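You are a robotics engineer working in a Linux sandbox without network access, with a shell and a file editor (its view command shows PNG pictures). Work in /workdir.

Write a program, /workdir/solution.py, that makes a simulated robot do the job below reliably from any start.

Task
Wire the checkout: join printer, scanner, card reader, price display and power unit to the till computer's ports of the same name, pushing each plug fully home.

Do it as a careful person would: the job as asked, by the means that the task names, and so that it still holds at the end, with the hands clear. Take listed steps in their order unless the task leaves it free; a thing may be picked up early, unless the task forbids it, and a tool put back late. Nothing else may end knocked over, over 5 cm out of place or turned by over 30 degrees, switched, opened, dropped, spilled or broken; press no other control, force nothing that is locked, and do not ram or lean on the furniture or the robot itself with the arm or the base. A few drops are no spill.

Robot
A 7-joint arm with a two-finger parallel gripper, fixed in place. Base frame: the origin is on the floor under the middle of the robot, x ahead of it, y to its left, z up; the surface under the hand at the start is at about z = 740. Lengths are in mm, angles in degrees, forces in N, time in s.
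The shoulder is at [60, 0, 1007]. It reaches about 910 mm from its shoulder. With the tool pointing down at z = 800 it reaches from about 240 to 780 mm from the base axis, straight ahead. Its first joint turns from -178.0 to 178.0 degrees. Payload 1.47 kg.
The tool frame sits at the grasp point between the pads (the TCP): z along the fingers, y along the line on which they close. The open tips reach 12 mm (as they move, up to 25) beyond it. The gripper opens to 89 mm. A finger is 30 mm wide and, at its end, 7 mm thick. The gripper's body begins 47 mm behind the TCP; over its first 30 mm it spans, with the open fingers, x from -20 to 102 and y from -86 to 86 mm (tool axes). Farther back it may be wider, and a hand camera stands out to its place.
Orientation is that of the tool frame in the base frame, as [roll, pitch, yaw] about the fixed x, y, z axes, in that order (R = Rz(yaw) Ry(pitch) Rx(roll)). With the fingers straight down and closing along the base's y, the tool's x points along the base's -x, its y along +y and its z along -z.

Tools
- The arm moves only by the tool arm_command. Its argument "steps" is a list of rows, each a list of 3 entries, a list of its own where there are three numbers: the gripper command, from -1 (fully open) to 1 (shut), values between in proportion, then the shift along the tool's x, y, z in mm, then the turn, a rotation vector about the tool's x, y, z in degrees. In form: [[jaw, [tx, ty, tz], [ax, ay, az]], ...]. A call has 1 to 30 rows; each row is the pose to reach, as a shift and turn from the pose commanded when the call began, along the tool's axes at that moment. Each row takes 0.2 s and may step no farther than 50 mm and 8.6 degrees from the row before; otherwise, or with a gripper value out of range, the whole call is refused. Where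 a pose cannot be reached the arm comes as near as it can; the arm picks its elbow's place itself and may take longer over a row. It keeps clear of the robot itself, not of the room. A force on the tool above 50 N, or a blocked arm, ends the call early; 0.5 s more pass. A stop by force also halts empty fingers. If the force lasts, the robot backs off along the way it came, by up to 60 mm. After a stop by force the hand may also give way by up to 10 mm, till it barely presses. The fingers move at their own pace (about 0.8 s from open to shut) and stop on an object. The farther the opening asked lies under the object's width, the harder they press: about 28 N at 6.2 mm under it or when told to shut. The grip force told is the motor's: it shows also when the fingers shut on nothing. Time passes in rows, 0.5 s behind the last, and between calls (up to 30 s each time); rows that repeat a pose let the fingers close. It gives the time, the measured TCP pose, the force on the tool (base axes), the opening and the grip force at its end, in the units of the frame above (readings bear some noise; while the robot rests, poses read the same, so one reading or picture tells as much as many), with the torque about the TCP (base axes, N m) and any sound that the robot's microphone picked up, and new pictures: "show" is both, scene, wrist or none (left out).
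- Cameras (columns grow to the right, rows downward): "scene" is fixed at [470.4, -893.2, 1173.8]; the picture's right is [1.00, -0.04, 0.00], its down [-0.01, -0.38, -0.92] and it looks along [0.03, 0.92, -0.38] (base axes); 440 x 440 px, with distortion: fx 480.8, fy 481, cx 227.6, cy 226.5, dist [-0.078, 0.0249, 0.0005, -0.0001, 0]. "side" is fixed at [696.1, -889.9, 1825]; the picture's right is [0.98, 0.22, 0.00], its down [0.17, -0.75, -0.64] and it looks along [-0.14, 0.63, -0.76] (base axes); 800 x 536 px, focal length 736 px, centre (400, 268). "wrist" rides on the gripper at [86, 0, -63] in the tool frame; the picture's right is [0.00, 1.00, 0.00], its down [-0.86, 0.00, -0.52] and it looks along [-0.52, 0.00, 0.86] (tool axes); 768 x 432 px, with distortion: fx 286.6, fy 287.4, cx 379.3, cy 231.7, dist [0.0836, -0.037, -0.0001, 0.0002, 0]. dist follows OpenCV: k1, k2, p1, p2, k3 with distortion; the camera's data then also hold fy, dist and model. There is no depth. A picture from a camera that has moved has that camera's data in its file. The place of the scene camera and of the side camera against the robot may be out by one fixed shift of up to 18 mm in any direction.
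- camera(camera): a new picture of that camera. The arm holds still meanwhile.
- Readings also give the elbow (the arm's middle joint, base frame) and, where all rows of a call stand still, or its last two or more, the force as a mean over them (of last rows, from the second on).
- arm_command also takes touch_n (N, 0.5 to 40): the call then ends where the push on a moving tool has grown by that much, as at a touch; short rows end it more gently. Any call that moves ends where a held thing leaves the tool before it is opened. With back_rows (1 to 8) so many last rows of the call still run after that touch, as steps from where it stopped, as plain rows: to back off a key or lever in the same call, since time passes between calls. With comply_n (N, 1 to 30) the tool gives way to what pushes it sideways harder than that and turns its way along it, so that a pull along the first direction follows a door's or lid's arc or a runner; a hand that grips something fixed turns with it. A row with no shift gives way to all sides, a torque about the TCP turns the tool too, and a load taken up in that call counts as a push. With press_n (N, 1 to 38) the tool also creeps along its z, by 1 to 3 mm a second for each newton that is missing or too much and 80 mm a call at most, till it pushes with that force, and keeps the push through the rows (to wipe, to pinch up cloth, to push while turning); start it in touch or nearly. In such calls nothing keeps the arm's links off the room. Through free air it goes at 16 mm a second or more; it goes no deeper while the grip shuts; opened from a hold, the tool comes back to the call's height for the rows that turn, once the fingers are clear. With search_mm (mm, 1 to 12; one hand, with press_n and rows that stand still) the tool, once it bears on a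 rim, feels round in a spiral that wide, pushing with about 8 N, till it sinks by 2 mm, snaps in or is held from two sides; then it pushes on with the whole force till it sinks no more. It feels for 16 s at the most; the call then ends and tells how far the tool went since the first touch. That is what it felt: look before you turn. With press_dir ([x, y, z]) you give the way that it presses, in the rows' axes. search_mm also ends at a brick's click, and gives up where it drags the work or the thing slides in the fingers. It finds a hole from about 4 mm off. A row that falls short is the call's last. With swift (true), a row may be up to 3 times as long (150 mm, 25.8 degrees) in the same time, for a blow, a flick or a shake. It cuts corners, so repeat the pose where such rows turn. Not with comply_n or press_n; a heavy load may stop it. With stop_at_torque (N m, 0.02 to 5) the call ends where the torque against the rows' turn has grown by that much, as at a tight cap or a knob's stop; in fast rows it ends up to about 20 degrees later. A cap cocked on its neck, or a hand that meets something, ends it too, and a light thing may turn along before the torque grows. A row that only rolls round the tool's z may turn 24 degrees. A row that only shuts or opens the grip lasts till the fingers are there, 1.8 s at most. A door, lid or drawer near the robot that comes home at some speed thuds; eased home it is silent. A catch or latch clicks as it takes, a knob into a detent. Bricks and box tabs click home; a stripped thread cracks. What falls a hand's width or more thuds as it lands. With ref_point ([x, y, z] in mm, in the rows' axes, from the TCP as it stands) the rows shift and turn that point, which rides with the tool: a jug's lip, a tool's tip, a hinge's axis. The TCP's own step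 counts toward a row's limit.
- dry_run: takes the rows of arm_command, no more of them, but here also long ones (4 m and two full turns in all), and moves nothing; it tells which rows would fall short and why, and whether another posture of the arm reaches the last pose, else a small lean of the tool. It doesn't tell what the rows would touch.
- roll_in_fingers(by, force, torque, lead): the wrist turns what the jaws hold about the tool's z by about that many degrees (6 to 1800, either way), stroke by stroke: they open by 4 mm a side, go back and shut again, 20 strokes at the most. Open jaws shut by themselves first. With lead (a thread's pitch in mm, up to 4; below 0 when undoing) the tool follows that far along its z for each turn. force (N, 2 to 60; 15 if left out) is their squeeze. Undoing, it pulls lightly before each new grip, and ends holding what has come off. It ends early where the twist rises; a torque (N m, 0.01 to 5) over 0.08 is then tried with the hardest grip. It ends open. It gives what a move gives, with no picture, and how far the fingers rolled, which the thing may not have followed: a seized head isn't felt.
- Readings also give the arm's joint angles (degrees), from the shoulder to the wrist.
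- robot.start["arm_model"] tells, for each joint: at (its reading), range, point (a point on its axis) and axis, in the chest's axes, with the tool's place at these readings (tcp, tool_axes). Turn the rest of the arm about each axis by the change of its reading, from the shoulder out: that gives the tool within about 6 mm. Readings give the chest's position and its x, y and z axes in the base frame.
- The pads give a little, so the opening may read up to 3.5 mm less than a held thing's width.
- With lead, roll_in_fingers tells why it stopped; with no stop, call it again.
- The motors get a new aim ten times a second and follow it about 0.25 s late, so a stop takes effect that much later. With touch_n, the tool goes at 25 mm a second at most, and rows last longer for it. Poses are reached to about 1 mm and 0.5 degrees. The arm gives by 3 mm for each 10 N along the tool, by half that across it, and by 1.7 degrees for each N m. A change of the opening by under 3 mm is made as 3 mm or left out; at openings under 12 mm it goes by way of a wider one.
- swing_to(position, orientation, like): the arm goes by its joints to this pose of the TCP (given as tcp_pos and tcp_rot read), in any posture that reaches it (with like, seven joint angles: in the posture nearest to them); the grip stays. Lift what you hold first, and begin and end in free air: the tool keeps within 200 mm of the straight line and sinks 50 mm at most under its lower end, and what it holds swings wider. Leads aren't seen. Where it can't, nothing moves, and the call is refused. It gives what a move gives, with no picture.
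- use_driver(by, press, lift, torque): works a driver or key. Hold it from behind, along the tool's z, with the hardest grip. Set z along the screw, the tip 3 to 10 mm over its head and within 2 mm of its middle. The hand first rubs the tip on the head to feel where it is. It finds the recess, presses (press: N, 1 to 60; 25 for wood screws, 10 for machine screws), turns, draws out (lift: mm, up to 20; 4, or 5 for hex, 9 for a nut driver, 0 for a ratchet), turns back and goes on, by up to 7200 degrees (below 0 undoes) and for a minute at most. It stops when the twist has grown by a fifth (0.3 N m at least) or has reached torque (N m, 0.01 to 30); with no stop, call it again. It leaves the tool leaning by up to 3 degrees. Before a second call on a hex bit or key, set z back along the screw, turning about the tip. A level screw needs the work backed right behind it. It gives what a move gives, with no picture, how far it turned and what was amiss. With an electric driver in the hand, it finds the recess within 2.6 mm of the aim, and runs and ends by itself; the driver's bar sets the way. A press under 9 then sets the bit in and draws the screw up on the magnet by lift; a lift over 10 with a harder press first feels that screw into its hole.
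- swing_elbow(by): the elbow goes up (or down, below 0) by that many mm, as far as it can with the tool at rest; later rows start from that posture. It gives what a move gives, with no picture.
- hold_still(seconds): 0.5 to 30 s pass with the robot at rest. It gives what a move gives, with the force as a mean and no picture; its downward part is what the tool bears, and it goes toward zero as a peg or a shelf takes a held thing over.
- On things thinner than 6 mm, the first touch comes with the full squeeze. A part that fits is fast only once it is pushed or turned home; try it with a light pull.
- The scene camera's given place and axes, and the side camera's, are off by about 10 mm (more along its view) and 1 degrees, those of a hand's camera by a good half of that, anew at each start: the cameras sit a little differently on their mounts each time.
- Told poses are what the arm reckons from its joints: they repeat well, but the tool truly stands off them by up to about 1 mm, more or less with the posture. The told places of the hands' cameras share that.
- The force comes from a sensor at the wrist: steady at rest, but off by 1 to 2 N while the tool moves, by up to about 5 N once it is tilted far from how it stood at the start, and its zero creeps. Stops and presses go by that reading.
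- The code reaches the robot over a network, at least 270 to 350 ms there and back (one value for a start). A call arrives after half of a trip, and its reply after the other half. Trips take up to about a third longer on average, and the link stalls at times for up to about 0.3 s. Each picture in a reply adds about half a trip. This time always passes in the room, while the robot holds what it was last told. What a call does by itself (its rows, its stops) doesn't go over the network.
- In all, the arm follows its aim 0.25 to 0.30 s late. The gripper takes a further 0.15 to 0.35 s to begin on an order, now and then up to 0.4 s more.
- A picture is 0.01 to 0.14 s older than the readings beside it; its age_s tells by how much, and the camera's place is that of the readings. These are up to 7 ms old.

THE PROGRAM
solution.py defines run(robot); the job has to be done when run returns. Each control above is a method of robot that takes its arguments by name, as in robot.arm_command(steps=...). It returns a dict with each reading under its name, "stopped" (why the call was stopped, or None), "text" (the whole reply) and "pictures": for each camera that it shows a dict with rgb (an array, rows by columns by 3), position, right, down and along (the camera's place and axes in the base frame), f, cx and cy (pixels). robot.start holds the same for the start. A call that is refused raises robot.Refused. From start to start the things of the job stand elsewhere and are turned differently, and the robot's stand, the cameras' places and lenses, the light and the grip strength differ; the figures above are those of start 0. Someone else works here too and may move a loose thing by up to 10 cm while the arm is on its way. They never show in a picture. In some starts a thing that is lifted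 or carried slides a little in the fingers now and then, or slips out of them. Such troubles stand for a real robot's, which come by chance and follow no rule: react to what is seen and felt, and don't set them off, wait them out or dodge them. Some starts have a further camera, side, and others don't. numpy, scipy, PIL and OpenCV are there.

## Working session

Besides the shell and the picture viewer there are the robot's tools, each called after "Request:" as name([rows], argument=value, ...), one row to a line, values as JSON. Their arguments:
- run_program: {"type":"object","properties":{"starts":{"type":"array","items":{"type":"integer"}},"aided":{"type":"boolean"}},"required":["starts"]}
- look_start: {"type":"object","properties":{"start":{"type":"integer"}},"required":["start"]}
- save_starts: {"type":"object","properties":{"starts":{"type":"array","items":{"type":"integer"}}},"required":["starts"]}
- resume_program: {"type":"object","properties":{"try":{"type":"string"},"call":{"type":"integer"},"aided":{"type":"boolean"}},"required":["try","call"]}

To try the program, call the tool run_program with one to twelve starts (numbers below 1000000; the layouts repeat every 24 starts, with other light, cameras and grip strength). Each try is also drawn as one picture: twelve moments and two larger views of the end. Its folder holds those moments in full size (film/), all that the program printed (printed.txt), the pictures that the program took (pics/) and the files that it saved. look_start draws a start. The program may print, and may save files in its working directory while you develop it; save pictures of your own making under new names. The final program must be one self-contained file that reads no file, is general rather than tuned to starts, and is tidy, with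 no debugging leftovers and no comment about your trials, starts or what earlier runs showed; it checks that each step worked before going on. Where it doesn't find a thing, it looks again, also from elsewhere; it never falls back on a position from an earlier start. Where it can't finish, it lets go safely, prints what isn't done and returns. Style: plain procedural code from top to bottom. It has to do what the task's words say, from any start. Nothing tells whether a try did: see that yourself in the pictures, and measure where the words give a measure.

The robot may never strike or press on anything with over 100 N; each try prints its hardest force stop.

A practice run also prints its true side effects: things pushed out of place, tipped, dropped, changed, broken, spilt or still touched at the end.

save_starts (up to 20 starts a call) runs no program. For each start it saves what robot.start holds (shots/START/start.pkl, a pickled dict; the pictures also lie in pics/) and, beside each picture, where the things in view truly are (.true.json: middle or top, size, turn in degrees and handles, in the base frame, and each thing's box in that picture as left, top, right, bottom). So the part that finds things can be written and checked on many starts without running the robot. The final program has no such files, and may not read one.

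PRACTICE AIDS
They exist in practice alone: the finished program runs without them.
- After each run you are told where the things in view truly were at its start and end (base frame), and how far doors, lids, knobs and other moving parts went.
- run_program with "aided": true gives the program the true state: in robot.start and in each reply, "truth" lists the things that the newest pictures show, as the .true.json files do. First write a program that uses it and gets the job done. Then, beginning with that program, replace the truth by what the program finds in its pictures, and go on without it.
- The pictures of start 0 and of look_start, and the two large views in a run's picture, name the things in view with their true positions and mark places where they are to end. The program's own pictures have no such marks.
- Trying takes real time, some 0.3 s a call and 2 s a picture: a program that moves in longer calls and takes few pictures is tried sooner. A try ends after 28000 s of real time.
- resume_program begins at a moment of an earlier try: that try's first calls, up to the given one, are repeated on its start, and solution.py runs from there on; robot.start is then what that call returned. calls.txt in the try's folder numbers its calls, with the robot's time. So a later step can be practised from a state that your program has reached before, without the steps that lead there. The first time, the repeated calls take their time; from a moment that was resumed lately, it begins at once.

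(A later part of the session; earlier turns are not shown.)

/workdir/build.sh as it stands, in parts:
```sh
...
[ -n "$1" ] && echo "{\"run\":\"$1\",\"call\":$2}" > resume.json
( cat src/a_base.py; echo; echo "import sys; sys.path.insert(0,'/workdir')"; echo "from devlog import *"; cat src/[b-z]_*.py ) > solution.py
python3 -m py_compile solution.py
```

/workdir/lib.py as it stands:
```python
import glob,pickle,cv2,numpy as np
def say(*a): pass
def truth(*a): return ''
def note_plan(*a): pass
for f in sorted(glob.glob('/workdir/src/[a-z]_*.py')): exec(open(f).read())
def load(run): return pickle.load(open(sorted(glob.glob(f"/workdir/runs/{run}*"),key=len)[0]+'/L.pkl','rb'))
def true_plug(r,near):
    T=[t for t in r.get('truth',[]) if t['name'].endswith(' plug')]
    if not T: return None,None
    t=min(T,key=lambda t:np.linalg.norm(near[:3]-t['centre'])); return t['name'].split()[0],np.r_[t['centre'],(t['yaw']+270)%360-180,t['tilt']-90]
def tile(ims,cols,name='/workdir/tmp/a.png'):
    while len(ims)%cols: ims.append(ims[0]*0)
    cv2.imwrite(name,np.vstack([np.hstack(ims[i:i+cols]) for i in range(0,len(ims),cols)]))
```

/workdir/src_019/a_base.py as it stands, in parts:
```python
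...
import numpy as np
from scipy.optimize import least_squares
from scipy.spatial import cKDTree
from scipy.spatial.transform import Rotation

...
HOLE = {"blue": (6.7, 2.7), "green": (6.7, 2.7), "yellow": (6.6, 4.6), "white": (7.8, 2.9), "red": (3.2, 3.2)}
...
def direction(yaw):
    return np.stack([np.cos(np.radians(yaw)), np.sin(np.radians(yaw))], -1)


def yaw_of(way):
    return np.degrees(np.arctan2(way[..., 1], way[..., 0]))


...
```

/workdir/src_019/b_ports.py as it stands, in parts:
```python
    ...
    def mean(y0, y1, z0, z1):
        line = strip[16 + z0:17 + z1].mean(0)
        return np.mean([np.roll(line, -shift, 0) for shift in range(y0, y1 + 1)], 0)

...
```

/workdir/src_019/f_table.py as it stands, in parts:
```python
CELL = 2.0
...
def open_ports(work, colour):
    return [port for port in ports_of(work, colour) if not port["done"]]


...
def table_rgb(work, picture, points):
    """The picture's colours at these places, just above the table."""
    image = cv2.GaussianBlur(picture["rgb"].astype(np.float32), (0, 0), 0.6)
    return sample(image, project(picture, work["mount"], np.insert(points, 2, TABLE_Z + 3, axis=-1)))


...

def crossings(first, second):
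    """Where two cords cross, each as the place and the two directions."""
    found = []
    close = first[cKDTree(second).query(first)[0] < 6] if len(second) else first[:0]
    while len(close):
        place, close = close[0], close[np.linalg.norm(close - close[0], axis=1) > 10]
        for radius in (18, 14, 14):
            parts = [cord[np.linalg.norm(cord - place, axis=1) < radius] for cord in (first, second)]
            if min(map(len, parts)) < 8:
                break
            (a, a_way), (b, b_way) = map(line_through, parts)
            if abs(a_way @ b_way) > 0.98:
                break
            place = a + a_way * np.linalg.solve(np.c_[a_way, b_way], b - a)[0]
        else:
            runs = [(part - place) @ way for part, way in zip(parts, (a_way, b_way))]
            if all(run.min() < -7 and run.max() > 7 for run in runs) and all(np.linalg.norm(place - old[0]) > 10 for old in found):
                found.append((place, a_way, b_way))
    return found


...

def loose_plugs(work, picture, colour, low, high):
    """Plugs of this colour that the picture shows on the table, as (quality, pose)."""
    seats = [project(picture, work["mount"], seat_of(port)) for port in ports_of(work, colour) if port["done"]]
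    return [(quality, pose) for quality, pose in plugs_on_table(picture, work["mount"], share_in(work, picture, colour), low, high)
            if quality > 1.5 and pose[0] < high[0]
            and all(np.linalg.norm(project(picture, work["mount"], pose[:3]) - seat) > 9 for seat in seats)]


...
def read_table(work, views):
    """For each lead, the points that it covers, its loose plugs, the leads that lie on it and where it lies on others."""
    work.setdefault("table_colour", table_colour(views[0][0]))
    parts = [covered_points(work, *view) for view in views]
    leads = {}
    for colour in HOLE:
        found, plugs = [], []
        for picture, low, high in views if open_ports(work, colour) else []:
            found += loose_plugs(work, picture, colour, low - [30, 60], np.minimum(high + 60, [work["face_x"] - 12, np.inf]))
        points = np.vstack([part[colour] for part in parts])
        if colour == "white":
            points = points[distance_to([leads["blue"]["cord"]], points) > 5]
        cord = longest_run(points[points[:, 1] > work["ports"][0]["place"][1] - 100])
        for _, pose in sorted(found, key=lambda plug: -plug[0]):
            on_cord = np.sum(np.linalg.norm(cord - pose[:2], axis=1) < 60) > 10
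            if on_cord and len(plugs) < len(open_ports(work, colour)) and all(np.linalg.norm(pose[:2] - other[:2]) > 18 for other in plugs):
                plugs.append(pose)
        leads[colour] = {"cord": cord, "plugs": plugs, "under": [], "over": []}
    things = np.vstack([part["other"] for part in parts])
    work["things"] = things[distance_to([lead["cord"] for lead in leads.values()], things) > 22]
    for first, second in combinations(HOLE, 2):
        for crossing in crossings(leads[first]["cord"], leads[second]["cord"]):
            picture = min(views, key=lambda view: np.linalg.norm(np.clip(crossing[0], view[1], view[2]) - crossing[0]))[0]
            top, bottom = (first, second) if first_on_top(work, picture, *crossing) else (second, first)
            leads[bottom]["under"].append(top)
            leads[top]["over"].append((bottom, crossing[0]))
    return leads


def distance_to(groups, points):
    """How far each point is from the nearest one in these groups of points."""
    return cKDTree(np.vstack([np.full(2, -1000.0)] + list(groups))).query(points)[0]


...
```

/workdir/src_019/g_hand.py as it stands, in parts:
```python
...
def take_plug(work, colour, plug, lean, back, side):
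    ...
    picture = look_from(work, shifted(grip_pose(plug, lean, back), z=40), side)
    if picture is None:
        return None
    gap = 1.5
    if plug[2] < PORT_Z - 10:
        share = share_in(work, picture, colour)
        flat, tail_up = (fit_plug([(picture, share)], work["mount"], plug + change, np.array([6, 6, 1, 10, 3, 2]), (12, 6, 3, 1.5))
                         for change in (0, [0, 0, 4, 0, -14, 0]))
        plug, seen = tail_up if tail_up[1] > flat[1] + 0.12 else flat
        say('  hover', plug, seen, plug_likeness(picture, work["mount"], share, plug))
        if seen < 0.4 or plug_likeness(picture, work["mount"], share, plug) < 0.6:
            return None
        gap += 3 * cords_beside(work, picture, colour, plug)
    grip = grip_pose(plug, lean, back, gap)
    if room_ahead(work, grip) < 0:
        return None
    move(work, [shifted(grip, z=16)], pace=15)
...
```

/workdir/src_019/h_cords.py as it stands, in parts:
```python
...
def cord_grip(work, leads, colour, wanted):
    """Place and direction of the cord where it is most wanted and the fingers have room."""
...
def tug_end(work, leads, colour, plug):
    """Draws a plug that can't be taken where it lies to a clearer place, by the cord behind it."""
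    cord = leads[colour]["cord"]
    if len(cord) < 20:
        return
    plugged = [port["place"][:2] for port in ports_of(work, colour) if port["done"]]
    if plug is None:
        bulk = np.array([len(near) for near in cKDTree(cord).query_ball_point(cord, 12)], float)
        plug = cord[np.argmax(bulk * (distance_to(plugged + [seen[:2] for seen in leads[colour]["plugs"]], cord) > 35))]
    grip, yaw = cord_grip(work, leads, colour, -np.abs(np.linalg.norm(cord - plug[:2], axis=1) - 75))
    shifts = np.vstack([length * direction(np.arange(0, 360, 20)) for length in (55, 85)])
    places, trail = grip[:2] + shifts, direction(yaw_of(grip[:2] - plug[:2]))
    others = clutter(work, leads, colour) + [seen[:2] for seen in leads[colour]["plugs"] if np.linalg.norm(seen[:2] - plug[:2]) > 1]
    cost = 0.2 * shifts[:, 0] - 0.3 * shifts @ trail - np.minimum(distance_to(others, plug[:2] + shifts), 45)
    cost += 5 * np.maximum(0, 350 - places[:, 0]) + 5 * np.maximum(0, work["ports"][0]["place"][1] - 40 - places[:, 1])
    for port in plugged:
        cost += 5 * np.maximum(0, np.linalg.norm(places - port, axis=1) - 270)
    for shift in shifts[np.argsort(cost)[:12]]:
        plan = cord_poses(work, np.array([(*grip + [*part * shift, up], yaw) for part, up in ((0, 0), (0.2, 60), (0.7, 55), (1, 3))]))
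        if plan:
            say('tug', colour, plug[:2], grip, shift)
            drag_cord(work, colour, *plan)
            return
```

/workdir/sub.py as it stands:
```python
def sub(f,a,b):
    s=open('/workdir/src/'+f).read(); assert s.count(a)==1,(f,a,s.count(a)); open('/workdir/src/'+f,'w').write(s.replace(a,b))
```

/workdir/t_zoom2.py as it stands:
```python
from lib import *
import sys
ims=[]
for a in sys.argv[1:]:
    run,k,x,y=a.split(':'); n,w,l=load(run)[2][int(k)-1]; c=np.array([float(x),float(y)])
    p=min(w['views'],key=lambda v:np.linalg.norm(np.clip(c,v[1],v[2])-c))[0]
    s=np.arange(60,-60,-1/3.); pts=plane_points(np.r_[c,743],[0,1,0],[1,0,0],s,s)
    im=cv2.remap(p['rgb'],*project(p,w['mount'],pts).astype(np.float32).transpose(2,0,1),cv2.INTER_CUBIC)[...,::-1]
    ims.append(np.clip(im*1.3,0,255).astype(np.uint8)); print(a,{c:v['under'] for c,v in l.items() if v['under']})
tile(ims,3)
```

View /workdir/tmp/a.png

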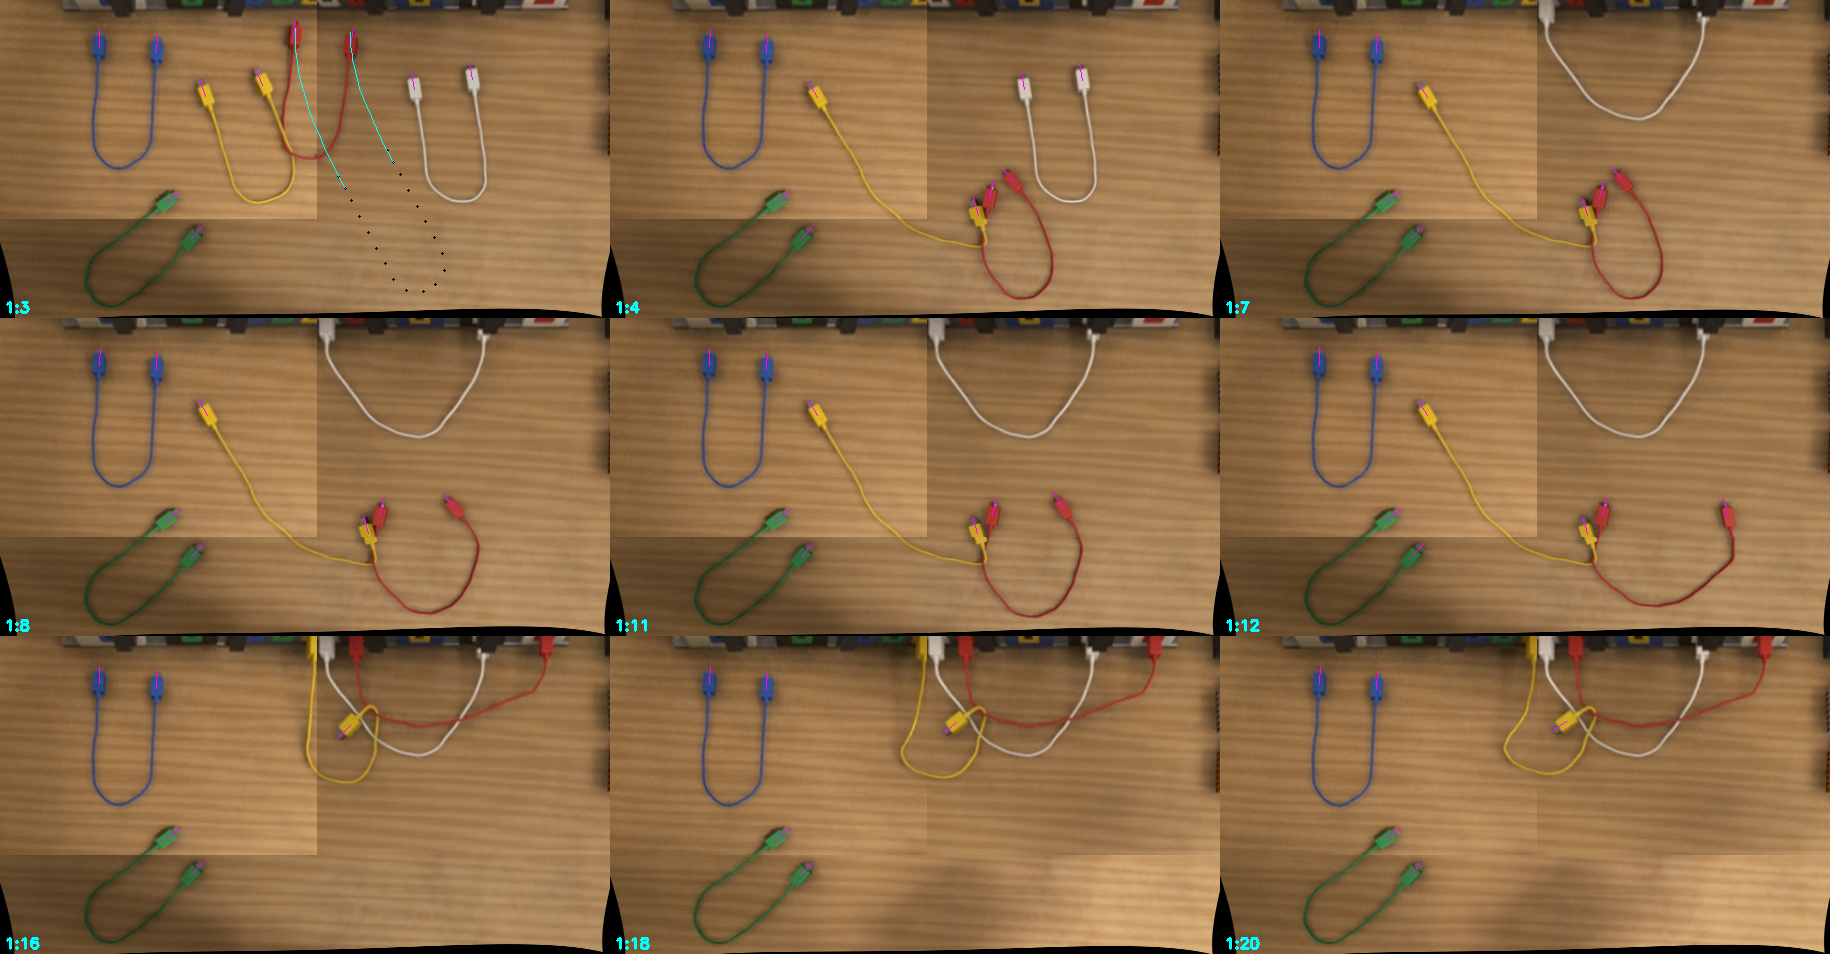

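```bash
cd /workdir && python3 -c "
from lib import *
S=load('019_start1')[2]
for k in (2,3):
    n,w,l=S[k-1]
    print(k,[(c,np.round(p[[0,1,3]])) for c in ('red','yellow') for p in l[c]['plugs']])
    a,b=l['red']['cord'],l['yellow']['cord']
    cl=a[cKDTree(b).query(a)[0]<6]; print(cl.mean(0),len(cl), crossings(a,b), crossings(b,a))
"; python3 t_zoom2.py 019_start1:2:505:110 019_start1:3:505:110 019_start1:16:610:-20
```

```text
2 [('red', array([671.,  84.,  -5.])), ('red', array([657., -11.,  -8.])), ('yellow', array([575., 231.,  20.])), ('yellow', array([593., 136.,  23.]))]
[508.26932686  95.52434918] 18 [(array([482.53763075,  88.07909599]), array([0.44075989, 0.89762505]), array([0.96797062, 0.2510635 ]))] [(array([482.53763075,  88.07909599]), array([0.96797062, 0.2510635 ]), array([0.44075989, 0.89762505]))]
3 [('red', array([671.,  84.,  -5.])), ('red', array([658., -11.,  -8.])), ('yellow', array([574., 231.,  18.])), ('yellow', array([593., 136.,  23.]))]
[504.7958969   95.26347962] 23 [(array([481.90614571,  88.58915111]), array([0.46996752, 0.88268371]), array([0.95729552, 0.28911119]))] [(array([481.97849188,  88.72503026]), array([0.96252693, 0.27118613]), array([0.46996752, 0.88268371]))]
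019_start1:2:505:110 {'yellow': ['red'], 'red': ['green']}
019_start1:3:505:110 {'yellow': ['red']}
019_start1:16:610:-20 {'yellow': ['red'], 'white': ['yellow', 'yellow', 'red'], 'red': ['yellow']}
```

View /workdir/tmp/a.png

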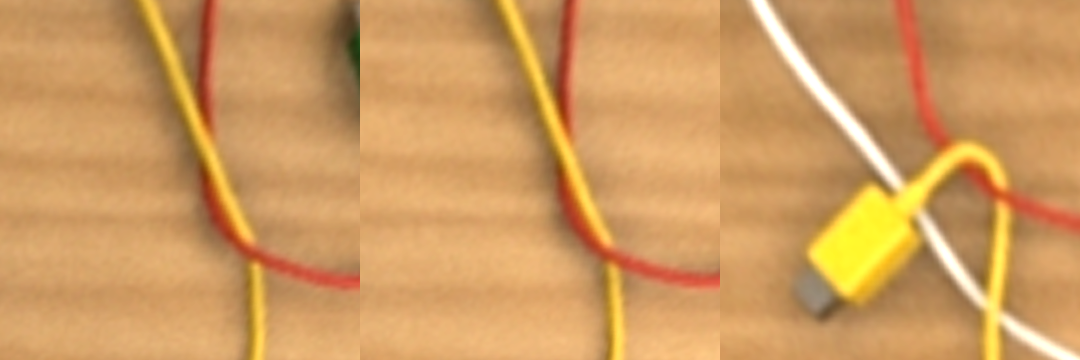

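```bash
cd /workdir && cat > t_trace.py <<'EOF'
from lib import *
import sys
from scipy.sparse.csgraph import dijkstra, minimum_spanning_tree
from scipy.ndimage import gaussian_filter1d
def trace(points):
    if len(points) < 20:
        return points[:0]
    tree = cKDTree(points)
    hops = minimum_spanning_tree(tree.sparse_distance_matrix(tree, 45)).maximum(tree.sparse_distance_matrix(tree, 3))
    path = [np.argmax(np.isfinite(dijkstra(hops, False, np.arange(0, len(points), 10))).sum(1)) * 10]
    for _ in range(2):
        lengths, before = dijkstra(hops, False, path[0], return_predecessors=True)
        path = [np.argmax(np.nan_to_num(lengths, posinf=0))]
    while before[path[-1]] >= 0:
        path.append(before[path[-1]])
    course = np.array([points[near].mean(0) for near in tree.query_ball_point(points[path], 4.5)])
    along = np.r_[0, np.cumsum(np.linalg.norm(np.diff(course, axis=0), axis=1))]
    course = np.transpose([np.interp(np.arange(0, along[-1], CELL), along, part) for part in course.T])
    return gaussian_filter1d(course, 1.5, 0, mode="nearest")
def crossings2(first, second):
    if min(len(first), len(second)) < 15:
        return []
    ways = [direction(yaw_of(np.gradient(course, axis=0))) for course in (first, second)]
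    apart, nearest = cKDTree(second).query(first)
    aside = np.sum((first - second[nearest]) * ways[1][nearest][:, ::-1] * [-1, 1], 1)
    clear = np.flatnonzero(np.abs(aside) > 1.2)
    found=[]
    for a, b in zip(clear, clear[1:]):
        if aside[a] * aside[b] < 0 and max(apart[a], apart[b]) < 5:
            i=(a+b)//2
            found.append((first[a]+(first[b]-first[a])*aside[a]/(aside[a]-aside[b]), ways[0][i], ways[1][nearest[i]]))
    return found
if __name__=='__main__':
  out=[]
  for d in sorted(glob.glob('runs/01[789]*')):
    run=d[5:]
    try: S=load(run)[2]
    except Exception as e: continue
    for k,(n,w,l) in enumerate(S):
        if l is None: continue
        loose=[c for c in HOLE if len(open_ports(w,c))==2]
        T={c:trace(l[c]['cord']) for c in loose}
        for c in loose:
            if abs(len(T[c])*2-440)>45: print(run,k+1,c,'len',len(T[c])*2)
        for a,b in combinations(loose,2):
            old=crossings(l[a]['cord'],l[b]['cord']); new=crossings2(T[a],T[b])
            for x in old:
                if not any(np.linalg.norm(x[0]-y[0])<8 for y in new): print(run,k+1,a,b,'old only',x[0].round())
            for x in new:
                if not any(np.linalg.norm(x[0]-y[0])<8 for y in old): print(run,k+1,a,b,'new only',x[0].round(),round(abs(x[1]@x[2]),2))
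            out+=new
  print(len(out))
EOF
time python3 t_trace.py 2>&1 | tail -70
```

```text
019_start7 4 green len 494
019_start7 4 yellow len 488
019_start7 4 white len 490
019_start7 4 red len 492
019_start7 5 blue len 500
019_start7 5 green len 494
019_start7 5 yellow len 488
019_start7 5 white len 490
019_start7 5 red len 230
019_start7 6 green len 492
019_start7 6 yellow len 488
019_start7 6 white len 490
019_start7 6 red len 228
019_start7 7 green len 494
019_start7 7 yellow len 488
019_start7 7 white len 492
019_start7 7 red len 230
019_start7 8 green len 492
019_start7 8 yellow len 486
019_start7 8 red len 230
019_start7 9 yellow len 488
019_start7 9 red len 226
019_start7 10 yellow len 488
019_start7 10 red len 228
019_start7 11 yellow len 488
019_start7 11 red len 228
019_start7 12 red len 228
019_start7 13 red len 226
019_start7 14 red len 226
019_start7 15 red len 226
019_start7 16 red len 224
019_start9 2 blue len 500
019_start9 2 green len 496
019_start9 2 yellow len 496
019_start9 2 white len 492
019_start9 2 red len 498
019_start9 3 blue len 492
019_start9 3 green len 496
019_start9 3 yellow len 498
019_start9 3 white len 492
019_start9 3 red len 496
019_start9 4 blue len 492
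019_start9 4 green len 496
019_start9 4 yellow len 486
019_start9 4 white len 490
019_start9 4 red len 498
019_start9 5 green len 496
019_start9 5 yellow len 486
019_start9 5 white len 490
019_start9 5 red len 496
019_start9 6 green len 496
019_start9 6 yellow len 486
019_start9 6 white len 492
019_start9 6 red len 498
019_start9 7 green len 496
019_start9 7 yellow len 486
019_start9 7 white len 492
019_start9 7 red len 490
019_start9 8 yellow len 486
019_start9 8 white len 492
019_start9 8 red len 488
019_start9 9 yellow len 486
019_start9 9 white len 490
019_start9 9 red len 488
019_start9 10 yellow len 486
019_start9 10 red len 488
019_start9 11 red len 488
019_start9 12 red len 488
019_start9 13 red len 488
189
real	4m39.401s
user	4m36.012s
sys	0m2.735s
```

```bash
cd /workdir && cat > mkcache.py <<'EOF'
from lib import *
import sys,os
C=pickle.load(open('tmp/cache.pkl','rb')) if os.path.exists('tmp/cache.pkl') else {}
for d in sorted(glob.glob('runs/%s*'%sys.argv[1])):
    run=d[5:]
    if run in C: continue
    try: S=pickle.load(open(d+'/L.pkl','rb'))[2]
    except Exception: continue
    C[run]=[(n,{k:v for k,v in w.items() if k not in('views','dragged')},l) for n,w,l in S]
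pickle.dump(C,open('tmp/cache.pkl','wb'))
EOF
time python3 mkcache.py '01[789]'; sed -i "s/  for d in sorted(glob.glob('runs\/01\[789\]\*')):/  for run,S in pickle.load(open('tmp\/cache.pkl','rb')).items():/; /run=d\[5:\]/d; /try: S=load/d; /except Exception as e: continue/d; s/abs(len(T\[c\])\*2-440)>45: print(run,k+1,c,'len',len(T\[c\])\*2)/abs(len(T[c])*2-490)>45: bad.append('%s:%d%s%d'%(run[1:3]+run[9:],k+1,c[0],len(T[c])*2))/; s/  out=\[\]/  out=[]; bad=[]/; s/print(len(out))/print(len(out),*bad)/" t_trace.py; time python3 t_trace.py 2>&1 | tail -40
```

```text
018_start7 11 yellow red old only [520.  73.]
018_start7 11 yellow red old only [521.  93.]
018_start7 11 yellow red new only [515.  80.] 0.27
018_start7 12 yellow red old only [519.  94.]
018_start7 13 yellow red old only [519.  94.]
018_start7 14 yellow red old only [519.  94.]
018_start7 15 yellow red old only [519.  94.]
018_start7 16 yellow red old only [519.  94.]
018_start7 17 yellow red old only [519.  94.]
018_start7 18 yellow red old only [519.  94.]
018_start7 21 yellow red old only [345. 244.]
018_start7 21 yellow red new only [353. 255.] 0.01
018_start7 22 yellow red old only [345. 243.]
018_start7 22 yellow red new only [354. 254.] 0.18
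018_start7 23 yellow red old only [346. 243.]
018_start7 23 yellow red new only [354. 254.] 0.1
018_start7 25 yellow red old only [345. 243.]
018_start7 25 yellow red new only [354. 255.] 0.22
018_start7 26 yellow red old only [345. 244.]
018_start7 26 yellow red new only [352. 254.] 0.23
018_start7 27 yellow red old only [345. 243.]
018_start7 27 yellow red new only [354. 255.] 0.18
018_start7 28 yellow red old only [346. 242.]
018_start7 28 yellow red new only [355. 252.] 0.45
019_start1 2 yellow red new only [510. 100.] 0.86
019_start1 3 yellow red new only [510. 101.] 0.78
019_start1 8 yellow red new only [353. -49.] 0.97
019_start1 8 yellow red new only [330. -47.] 0.36
019_start1 9 yellow red new only [351. -49.] 0.94
019_start1 9 yellow red new only [330. -47.] 0.42
019_start1 10 yellow red new only [345. -50.] 0.89
019_start1 10 yellow red new only [330. -47.] 0.44
019_start1 11 yellow red new only [347. -50.] 0.92
019_start1 11 yellow red new only [330. -47.] 0.43
019_start1 12 yellow red new only [349. -49.] 0.91
019_start1 12 yellow red new only [330. -47.] 0.41
019_start12 2 yellow red new only [579. 103.] 0.24
019_start12 3 yellow red new only [573. 104.] 0.11
019_start12 7 green white new only [ 441. -266.] 0.83
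189 170:6r126 170:7r126 170:8r120 170:9r154 170:10r152 170:11r154 170:12r154 170:13r368 1713:5y270 1713:5r192 1713:6y270 1713:6r194 1713:7y276 1713:7r192 1713:8y276 1713:8r194 1713:9y276 1713:9r192 1713:10y270 1713:10r196 1713:11y270 1713:11r196 1713:12y276 1713:12r204 1713:13y270 1713:13r194 1713:14r198 1713:15r192 1713:16r196 1713:17r196 1713:18r196 1713:19y318 1713:20y314 1720:4r326 1720:5r324 1720:6r326 1720:7r324 1720:8r324 1720:9r324 1720:10r324 175:6y232 175:7y228 175:8y202 175:9y228 175:10y202 175:11y228 175:12b268 175:14y232 175:16y230 175:19y202 175:25y224 175:26y228 175:27y198 175:28y228 176:7r194 176:8r194 176:9r194 176:10b334 176:10r236 176:11b288 176:11r234 176:12b288 176:12r252 176:13b288 176:13r256 176:14b288 176:14r248 176:15b288 176:15r248 176:16b288 176:16r260 176:17b288 176:17r254 176:18b288 176:18r252 176:19b366 176:19r258 176:20r246 176:21r262 1813:4r354 1816:3b234 1816:4b230 1816:10r244 1816:11r244 1816:12r238 1816:13r242 1816:14r242 1816:15r242 1816:16r240 1818:5w230 1818:6g196 1818:6w240 1818:7g198 1818:7w234 1818:8g202 1818:8w236 1818:9g196 1818:9w236 1818:10g198 1818:10w238 1818:11g198 1818:12g202 1818:13g200 185:3b244 185:4b246 185:4y206 185:6y202 185:7y202 185:8y202 185:9y202 185:10y204 185:11y200 187:5y314 187:6y310 187:7y316 187:8y316 187:9y302 187:10y382 187:11y384 187:12y388 187:13y388 187:14y388 187:15y388 187:16y388 187:17y388 187:18y388 187:19y360 187:20y360 187:21y334 187:21r290 187:22y336 187:22r296 187:23y334 187:23r296 187:24y334 187:24r296 187:25y338 187:25r294 187:26y336 187:26r296 187:27y336 187:27r294 187:28y334 187:28r380 187:29y254 187:30y248 187:31y250 187:32y312 187:33y316 187:34y318 187:35y374 187:36y356 187:37y364 187:38y390 187:39y392 187:40y390 187:41y404 187:42y404 187:43y404 187:44y398 187:45y400 187:46y400 187:47y400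 187:48y400 187:49y400 187:50y400 187:51y400 194:6r268 194:7r268 194:8r264 194:9r264 194:10r264 194:11r270 197:5r230 197:6r228 197:7r230 197:8r230 197:9r226 197:10r228 197:11r228 197:12r228 197:13r226 197:14r226 197:15r226 197:16r224
real	0m3.353s
user	0m1.669s
sys	0m1.593s

real	3m16.888s
user	3m15.963s
sys	0m1.068s
```

```bash
cd /workdir && cat > t_tr2.py <<'EOF'
from t_trace import *
C=pickle.load(open('tmp/cache.pkl','rb')); ims=[]
for a in sys.argv[1:]:
    run,k=a.split(':'); n,w,l=C[run][int(k)-1]
    im=np.full((330,620,3),60,np.uint8); y1=w['ports'][-1]['place'][1]+200
    px=lambda q:(int((y1-q[1])*.6),int((735-q[0])*.6))
    for c,col in zip(HOLE,((255,90,0),(0,200,0),(0,220,255),(255,255,255),(0,0,255))):
        for q in l[c]['cord']: cv2.circle(im,px(q),1,col,-1)
        T=trace(l[c]['cord'])
        if len(T): cv2.polylines(im,[np.array([px(q) for q in T])],False,(0,0,0),1)
    ims.append(im)
tile(ims,3)
EOF
python3 t_tr2.py 019_start7:5 019_start4:6 018_start18:6 018_start16:3 018_start5:4 019_start12:7; python3 t_zoom2.py 019_start12:2:579:103 019_start12:7:441:-266 019_start1:8:340:-48; cp tmp/a.png tmp/b.png;  python3 t_tr2.py 019_start7:5 019_start4:6 018_start18:6 018_start16:3 018_start5:4 019_start12:7
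```

```text
019_start12:2:579:103 {'green': ['white'], 'yellow': ['red', 'red'], 'white': ['green']}
019_start12:7:441:-266 {}
019_start1:8:340:-48 {}
```

View /workdir/tmp/a.png

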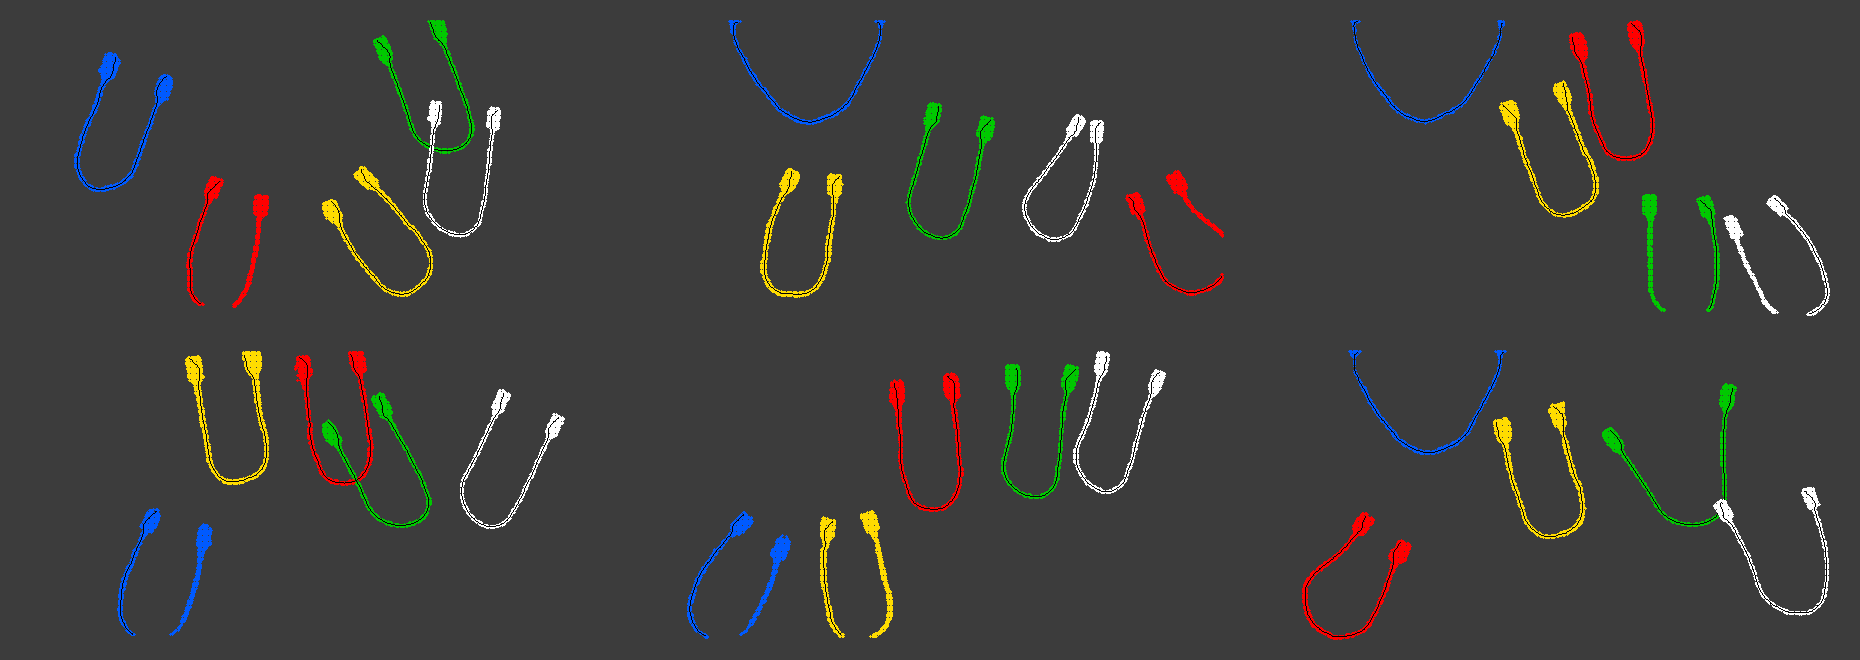

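View /workdir/tmp/b.png

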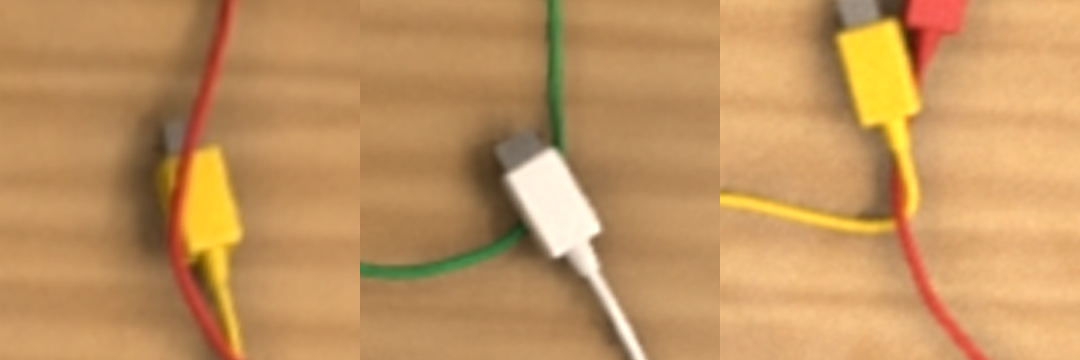

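```bash
cd /workdir && python3 - <<'EOF'
from sub import sub
import re
s=open('src/f_table.py').read()
a=s.index('def crossings('); b=s.index('def loose_plugs(')
new='''def walk_cord(cord, start):
    """How far each point of a cord is from start, measured along the cord, and the point before it on that way."""
    apart = cdist(cord, cord)
    hops = np.maximum(minimum_spanning_tree(np.triu(apart)).toarray(), apart * (apart < 1.5 * CELL))
    return dijkstra(hops, False, np.argmin(np.linalg.norm(cord - start, axis=1)), return_predecessors=True)


def course_of(cord):
    """The middle line of a cord from end to end, in even steps."""
    lengths, before = walk_cord(cord, cord[np.argmax(walk_cord(cord, cord[0])[0])])
    path = [np.argmax(lengths)]
    while before[path[-1]] >= 0:
        path.append(before[path[-1]])
    course = np.array([cord[near].mean(0) for near in cKDTree(cord).query_ball_point(cord[path], 4.5)])
    along = np.r_[0, np.cumsum(np.linalg.norm(np.diff(course, axis=0), axis=1))]
    course = np.transpose([np.interp(np.arange(0, along[-1], CELL), along, part) for part in course.T])
    return gaussian_filter1d(course, 1.5, 0, mode="nearest")


def crossings(first, second):
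    """The places where one course passes from one side of another to its other side."""
    apart, nearest = cKDTree(second).query(first)
    aside = np.sum((first - second[nearest]) * direction(yaw_of(np.gradient(second, axis=0)) + 90)[nearest], 1)
    clear = np.flatnonzero(np.abs(aside) > 1.2)
    return [first[a] + (first[b] - first[a]) * aside[a] / (aside[a] - aside[b]) for a, b in zip(clear, clear[1:])
            if aside[a] * aside[b] < 0 and max(apart[a], apart[b]) < 5]


def unlikeness(work, picture, place, course, cord):
    """How much the colour at a crossing differs from that of this cord close by."""
    shown = course[distance_to([cord], course) < CELL]
    rgb = table_rgb(work, picture, np.vstack([place, shown[np.argsort(np.linalg.norm(shown - place, axis=1))[:20]]])[None])[0]
    return np.linalg.norm(np.median(rgb[1:], 0) - rgb[0])


'''
s=s[:a]+new+s[b:]
a=s.index('    for first, second in combinations(HOLE, 2):'); b=s.index('    return leads\n')
s=s[:a]+'''    courses = {colour: course_of(lead["cord"]) for colour, lead in leads.items() if len(lead["cord"]) > 40}
    for pair in combinations(courses, 2):
        for place in crossings(courses[pair[0]], courses[pair[1]]):
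            picture = min(views, key=lambda view: np.linalg.norm(np.clip(place, view[1], view[2]) - place))[0]
            top, bottom = sorted(pair, key=lambda name: unlikeness(work, picture, place, courses[name], leads[name]["cord"]))
            if distance_to([leads[top]["cord"]], place) < 5 and distance_to([leads[bottom]["cord"]], place) < 22:
                leads[bottom]["under"].append(top)
                leads[top]["over"].append((bottom, place))
'''+s[b:]
open('src/f_table.py','w').write(s)
sub('a_base.py','from scipy.optimize import least_squares\nfrom scipy.spatial import cKDTree\n','from scipy.ndimage import gaussian_filter1d\nfrom scipy.optimize import least_squares\nfrom scipy.sparse.csgraph import dijkstra, minimum_spanning_tree\nfrom scipy.spatial import cKDTree\nfrom scipy.spatial.distance import cdist\n')
EOF
cat sub.py; cat > t_cross.py <<'EOF'
from lib import *
import sys,time
from multiprocessing import Pool
def f(run):
    out=[]
    for k,(n,w,l) in enumerate(load(run)[2][:7]):
        if l is None: continue
        t=time.process_time(); new=read_table(w,w['views']); t=time.process_time()-t
        sig=lambda L:sorted(t[0]+'/'+c[0] for c in L for t in L[c]['under'] if open_ports(w,c))
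        if sig(l)!=sig(new): out.append('%s:%d %s -> %s (%.1fs)'%(run,k+1,' '.join(sig(l)),' '.join(sig(new)),t))
    return out
with Pool(4) as P:
    for o in P.map(f,[d[5:] for d in sorted(glob.glob('runs/01[89]*'))]): 
        for x in o: print(x)
EOF
nproc; time OMP_NUM_THREADS=1 python3 t_cross.py
```

```text
def sub(f,a,b):
    s=open('/workdir/src/'+f).read(); assert s.count(a)==1,(f,a,s.count(a)); open('/workdir/src/'+f,'w').write(s.replace(a,b))
2
018_start13:2 g/r r/y -> g/r r/y y/r (2.8s)
018_start13:4 r/y -> r/y y/r (2.6s)
018_start15:3 g/r -> g/r r/w (2.7s)
018_start15:7 g/r -> g/r r/w (2.2s)
018_start7:3 r/y w/g -> r/y w/g y/r (2.4s)
018_start7:4 r/y w/g -> r/y w/g y/r (2.6s)
018_start7:6 r/y w/g -> w/g y/r (2.9s)
018_start7:7 r/y w/g -> w/g y/r (3.2s)
019_start1:2 g/r r/y -> g/r r/y y/r (2.7s)
019_start1:3 r/y -> r/y y/r (2.8s)
019_start12:7  -> w/g (2.6s)
real	2m7.466s
user	4m4.053s
sys	0m6.224s
```

```bash
cd /workdir && grep -H -A4 '  hover' runs/01[89]*/log.txt | awk '/hover/{ gsub(/[\[\]]/," "); if ($7<-5) {print; p=1} else p=0; next} p&&/hold|fits/{print}' | sed 's/runs\///; s/log.txt//' | cut -c1-190
```

```text
019_start7/:  hover  429.5 -328.1 749 -109.4 -22.8 1.1  0.79 1.3778164
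019_start7/-  fits [21.5 16.3 19.6 9.5 19.5 22.5 -14.8]
019_start7/-  hold [-0.5 0 27.1] 52.74 [0.4 -0.6 31.2] 25.63 [671.2 -240.9 800.3 27] [662 -240 797 -1 24]
```

```bash
cd /workdir && python3 - <<'EOF'
from lib import *
args=[]
for run,k in (('018_start13',2),('018_start15',3),('018_start7',3),('018_start7',6)):
    n,w,l=load(run)[2][k-1]; new=read_table(w,w['views'])
    for c in new:
        for b,p in new[c]['over']:
            if not any(o[0]==b and np.linalg.norm(o[1]-p)<8 for o in l[c].get('over',[])) and {c,b}&{'red'} and 'green' not in (c,b): print(run,k,c,'over',b,p.round()); args.append('%s:%d:%d:%d'%(run,k,*p))
import os; os.system('python3 t_zoom2.py '+' '.join(args[:6])+' >/dev/null')
EOF
```

```text
018_start13 2 yellow over red [525.  10.]
018_start13 2 red over yellow [474.  -3.]
018_start15 3 red over white [ 600. -125.]
018_start7 3 yellow over red [419.  97.]
018_start7 3 red over yellow [444.  88.]
018_start7 6 yellow over red [344. 289.]
```

View /workdir/tmp/a.png

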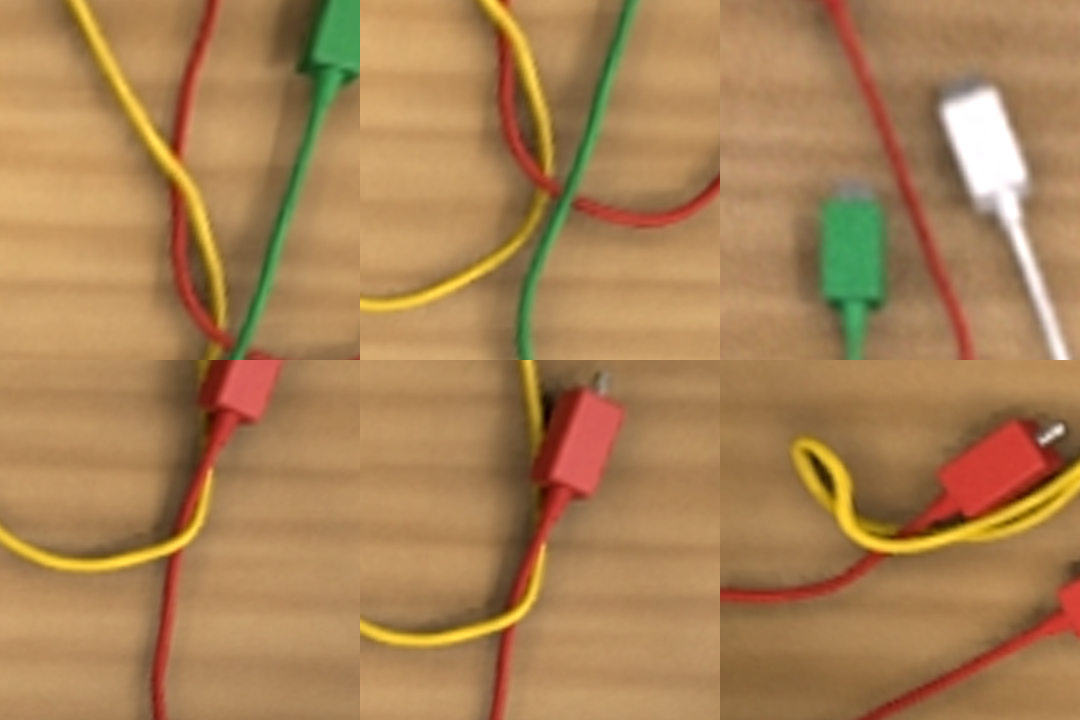

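```bash
cd /workdir && python3 - <<'EOF'
from sub import sub
sub('f_table.py','''            if distance_to([leads[top]["cord"]], place) < 5 and distance_to([leads[bottom]["cord"]], place) < 22:
''','''            both = np.vstack([courses[top], courses[bottom]])
            if distance_to([leads[name]["cord"] for name in pair], both[np.linalg.norm(both - place, axis=1) < 12]).max() < 5:
''')
sub('h_cords.py','''    grip, yaw = cord_grip(work, leads, colour, -np.abs(np.linalg.norm(cord - plug[:2], axis=1) - 75))
''','''    behind = np.abs(walk_cord(cord, plug[:2])[0] - 80)
    grip, yaw = cord_grip(work, leads, colour, -behind - 10 * np.maximum(behind - 50, 0))
''')
sub('g_hand.py','''tail_up if tail_up[1] > flat[1] + 0.12 else flat''','''tail_up if tail_up[1] > max(0.85, flat[1] + 0.12) and tail_up[0][4] > -19 else flat''')
EOF
grep -h '  fits' runs/01[89]*/log.txt | sed 's/[][]/ /g' | awk '{m=-99; for(i=2;i<=NF;i++) if($i>m) m=$i; print int(m/10)*10}' | sort -n | uniq -c | tr '\n' ' '; echo; grep -H -B3 -A3 '  fits' runs/018_start{5,6,12,13,15,16,18}/log.txt runs/019*/log.txt | python3 -c "
import sys,re
for l in sys.stdin:
    if 'fits' in l:
        v=[float(x) for x in re.findall(r'-?[\d.]+',l.split('fits')[1])]
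        p=max(v)<55
        if p: print(l.strip()[5:])
    elif ' hold [' in l and p: print('   ',l.split('hold')[1].strip())
"; grep -h '  hover' runs/01[89]*/log.txt | sed 's/[][]/ /g' | awk '{print int($8*10)/10}' | sort -n | uniq -c | tr '\n' ' '
```

```text
      1 20       2 50       8 60      18 70      10 80      37 90      84 100       6 110 
019_start7/log.txt:  fits [21.5 16.3 19.6 9.5 19.5 22.5 -14.8]
    [-0.5 0 27.1] 52.74 [0.4 -0.6 31.2] 25.63 [671.2 -240.9 800.3 27] [662 -240 797 -1 24]
      8 0.4       4 0.5       4 0.6       6 0.7      12 0.8      51 0.9     112 1 
```

```bash
cd /workdir && grep -H -e '^plan' -e '  hover' -e '  hold' -e 'no hold' runs/01[89]*/log.txt | python3 -c "
import sys,re
for l in sys.stdin:
    r=l.split('/')[1]
    if ':plan' in l: c=l.split()[1]; p=False
    elif 'hover' in l:
        v=[float(x) for x in re.findall(r'-?[\d.]+',l.split('hover')[1])]; p=v[6]<0.7
        if p: print(r,c,v[2:],end=' ')
    elif p: print(l.split('hold')[1].strip())
"
```

```text
018_start7 white [746.2, -97.8, -0.7, -0.0, 0.68, 1.373517] [-1.2 0 27.1] 25.65 [-2.8 -0.4 27.6] 23.28 [669.8 -240.2 803.4 2.4] [665 -240 803 -1 1]
018_start7 yellow [746.4, 55.4, 0.5, -1.9, 0.47, 1.1832495] 13.20
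018_start7 yellow [747.1, 62.0, 1.1, -0.5, 0.45, 1.0166668] 13.20
018_start7 yellow [747.0, 37.4, 0.4, -0.9, 0.53, 1.1500001] 31.60
018_start7 yellow [746.5, 32.7, 1.7, -1.6, 0.47, 1.1463548] 12.70
018_start7 yellow [746.7, 64.7, 0.2, -0.4, 0.45, 1.0089463] 13.20
018_start7 yellow [746.8, 65.5, 0.5, 0.0, 0.45, 1.0050809] 13.20
018_start7 yellow [746.8, 69.8, 0.8, -0.9, 0.42, 1.0513644] 12.70
018_start7 yellow [746.8, 71.1, 1.1, -0.7, 0.47, 1.0164104] 13.20
018_start7 yellow [746.2, 71.5, 0.3, -0.6, 0.49, 1.2417971] 12.70
018_start7 yellow [747.4, 73.6, 1.4, -1.3, 0.57, 1.2833239] 13.20
018_start7 yellow [747.2, 75.6, 0.9, -1.1, 0.55, 1.2793269] 13.20
018_start7 yellow [747.1, 76.2, 0.8, -1.0, 0.62, 1.2809638] 13.20
018_start7 yellow [747.2, 77.6, 1.2, -1.2, 0.57, 1.27572] 12.70
018_start7 yellow [747.2, 79.5, 1.8, -0.8, 0.6, 1.2612259] 13.20
019_start12 white [745.8, -101.8, -0.6, -0.0, 0.68, 1.394155] [0.6 -0 28] 30.57 [0.8 0.3 26.7] 28.79 [667.6 -239.9 803.7 1.7] [665 -241 804 -1 1]
```

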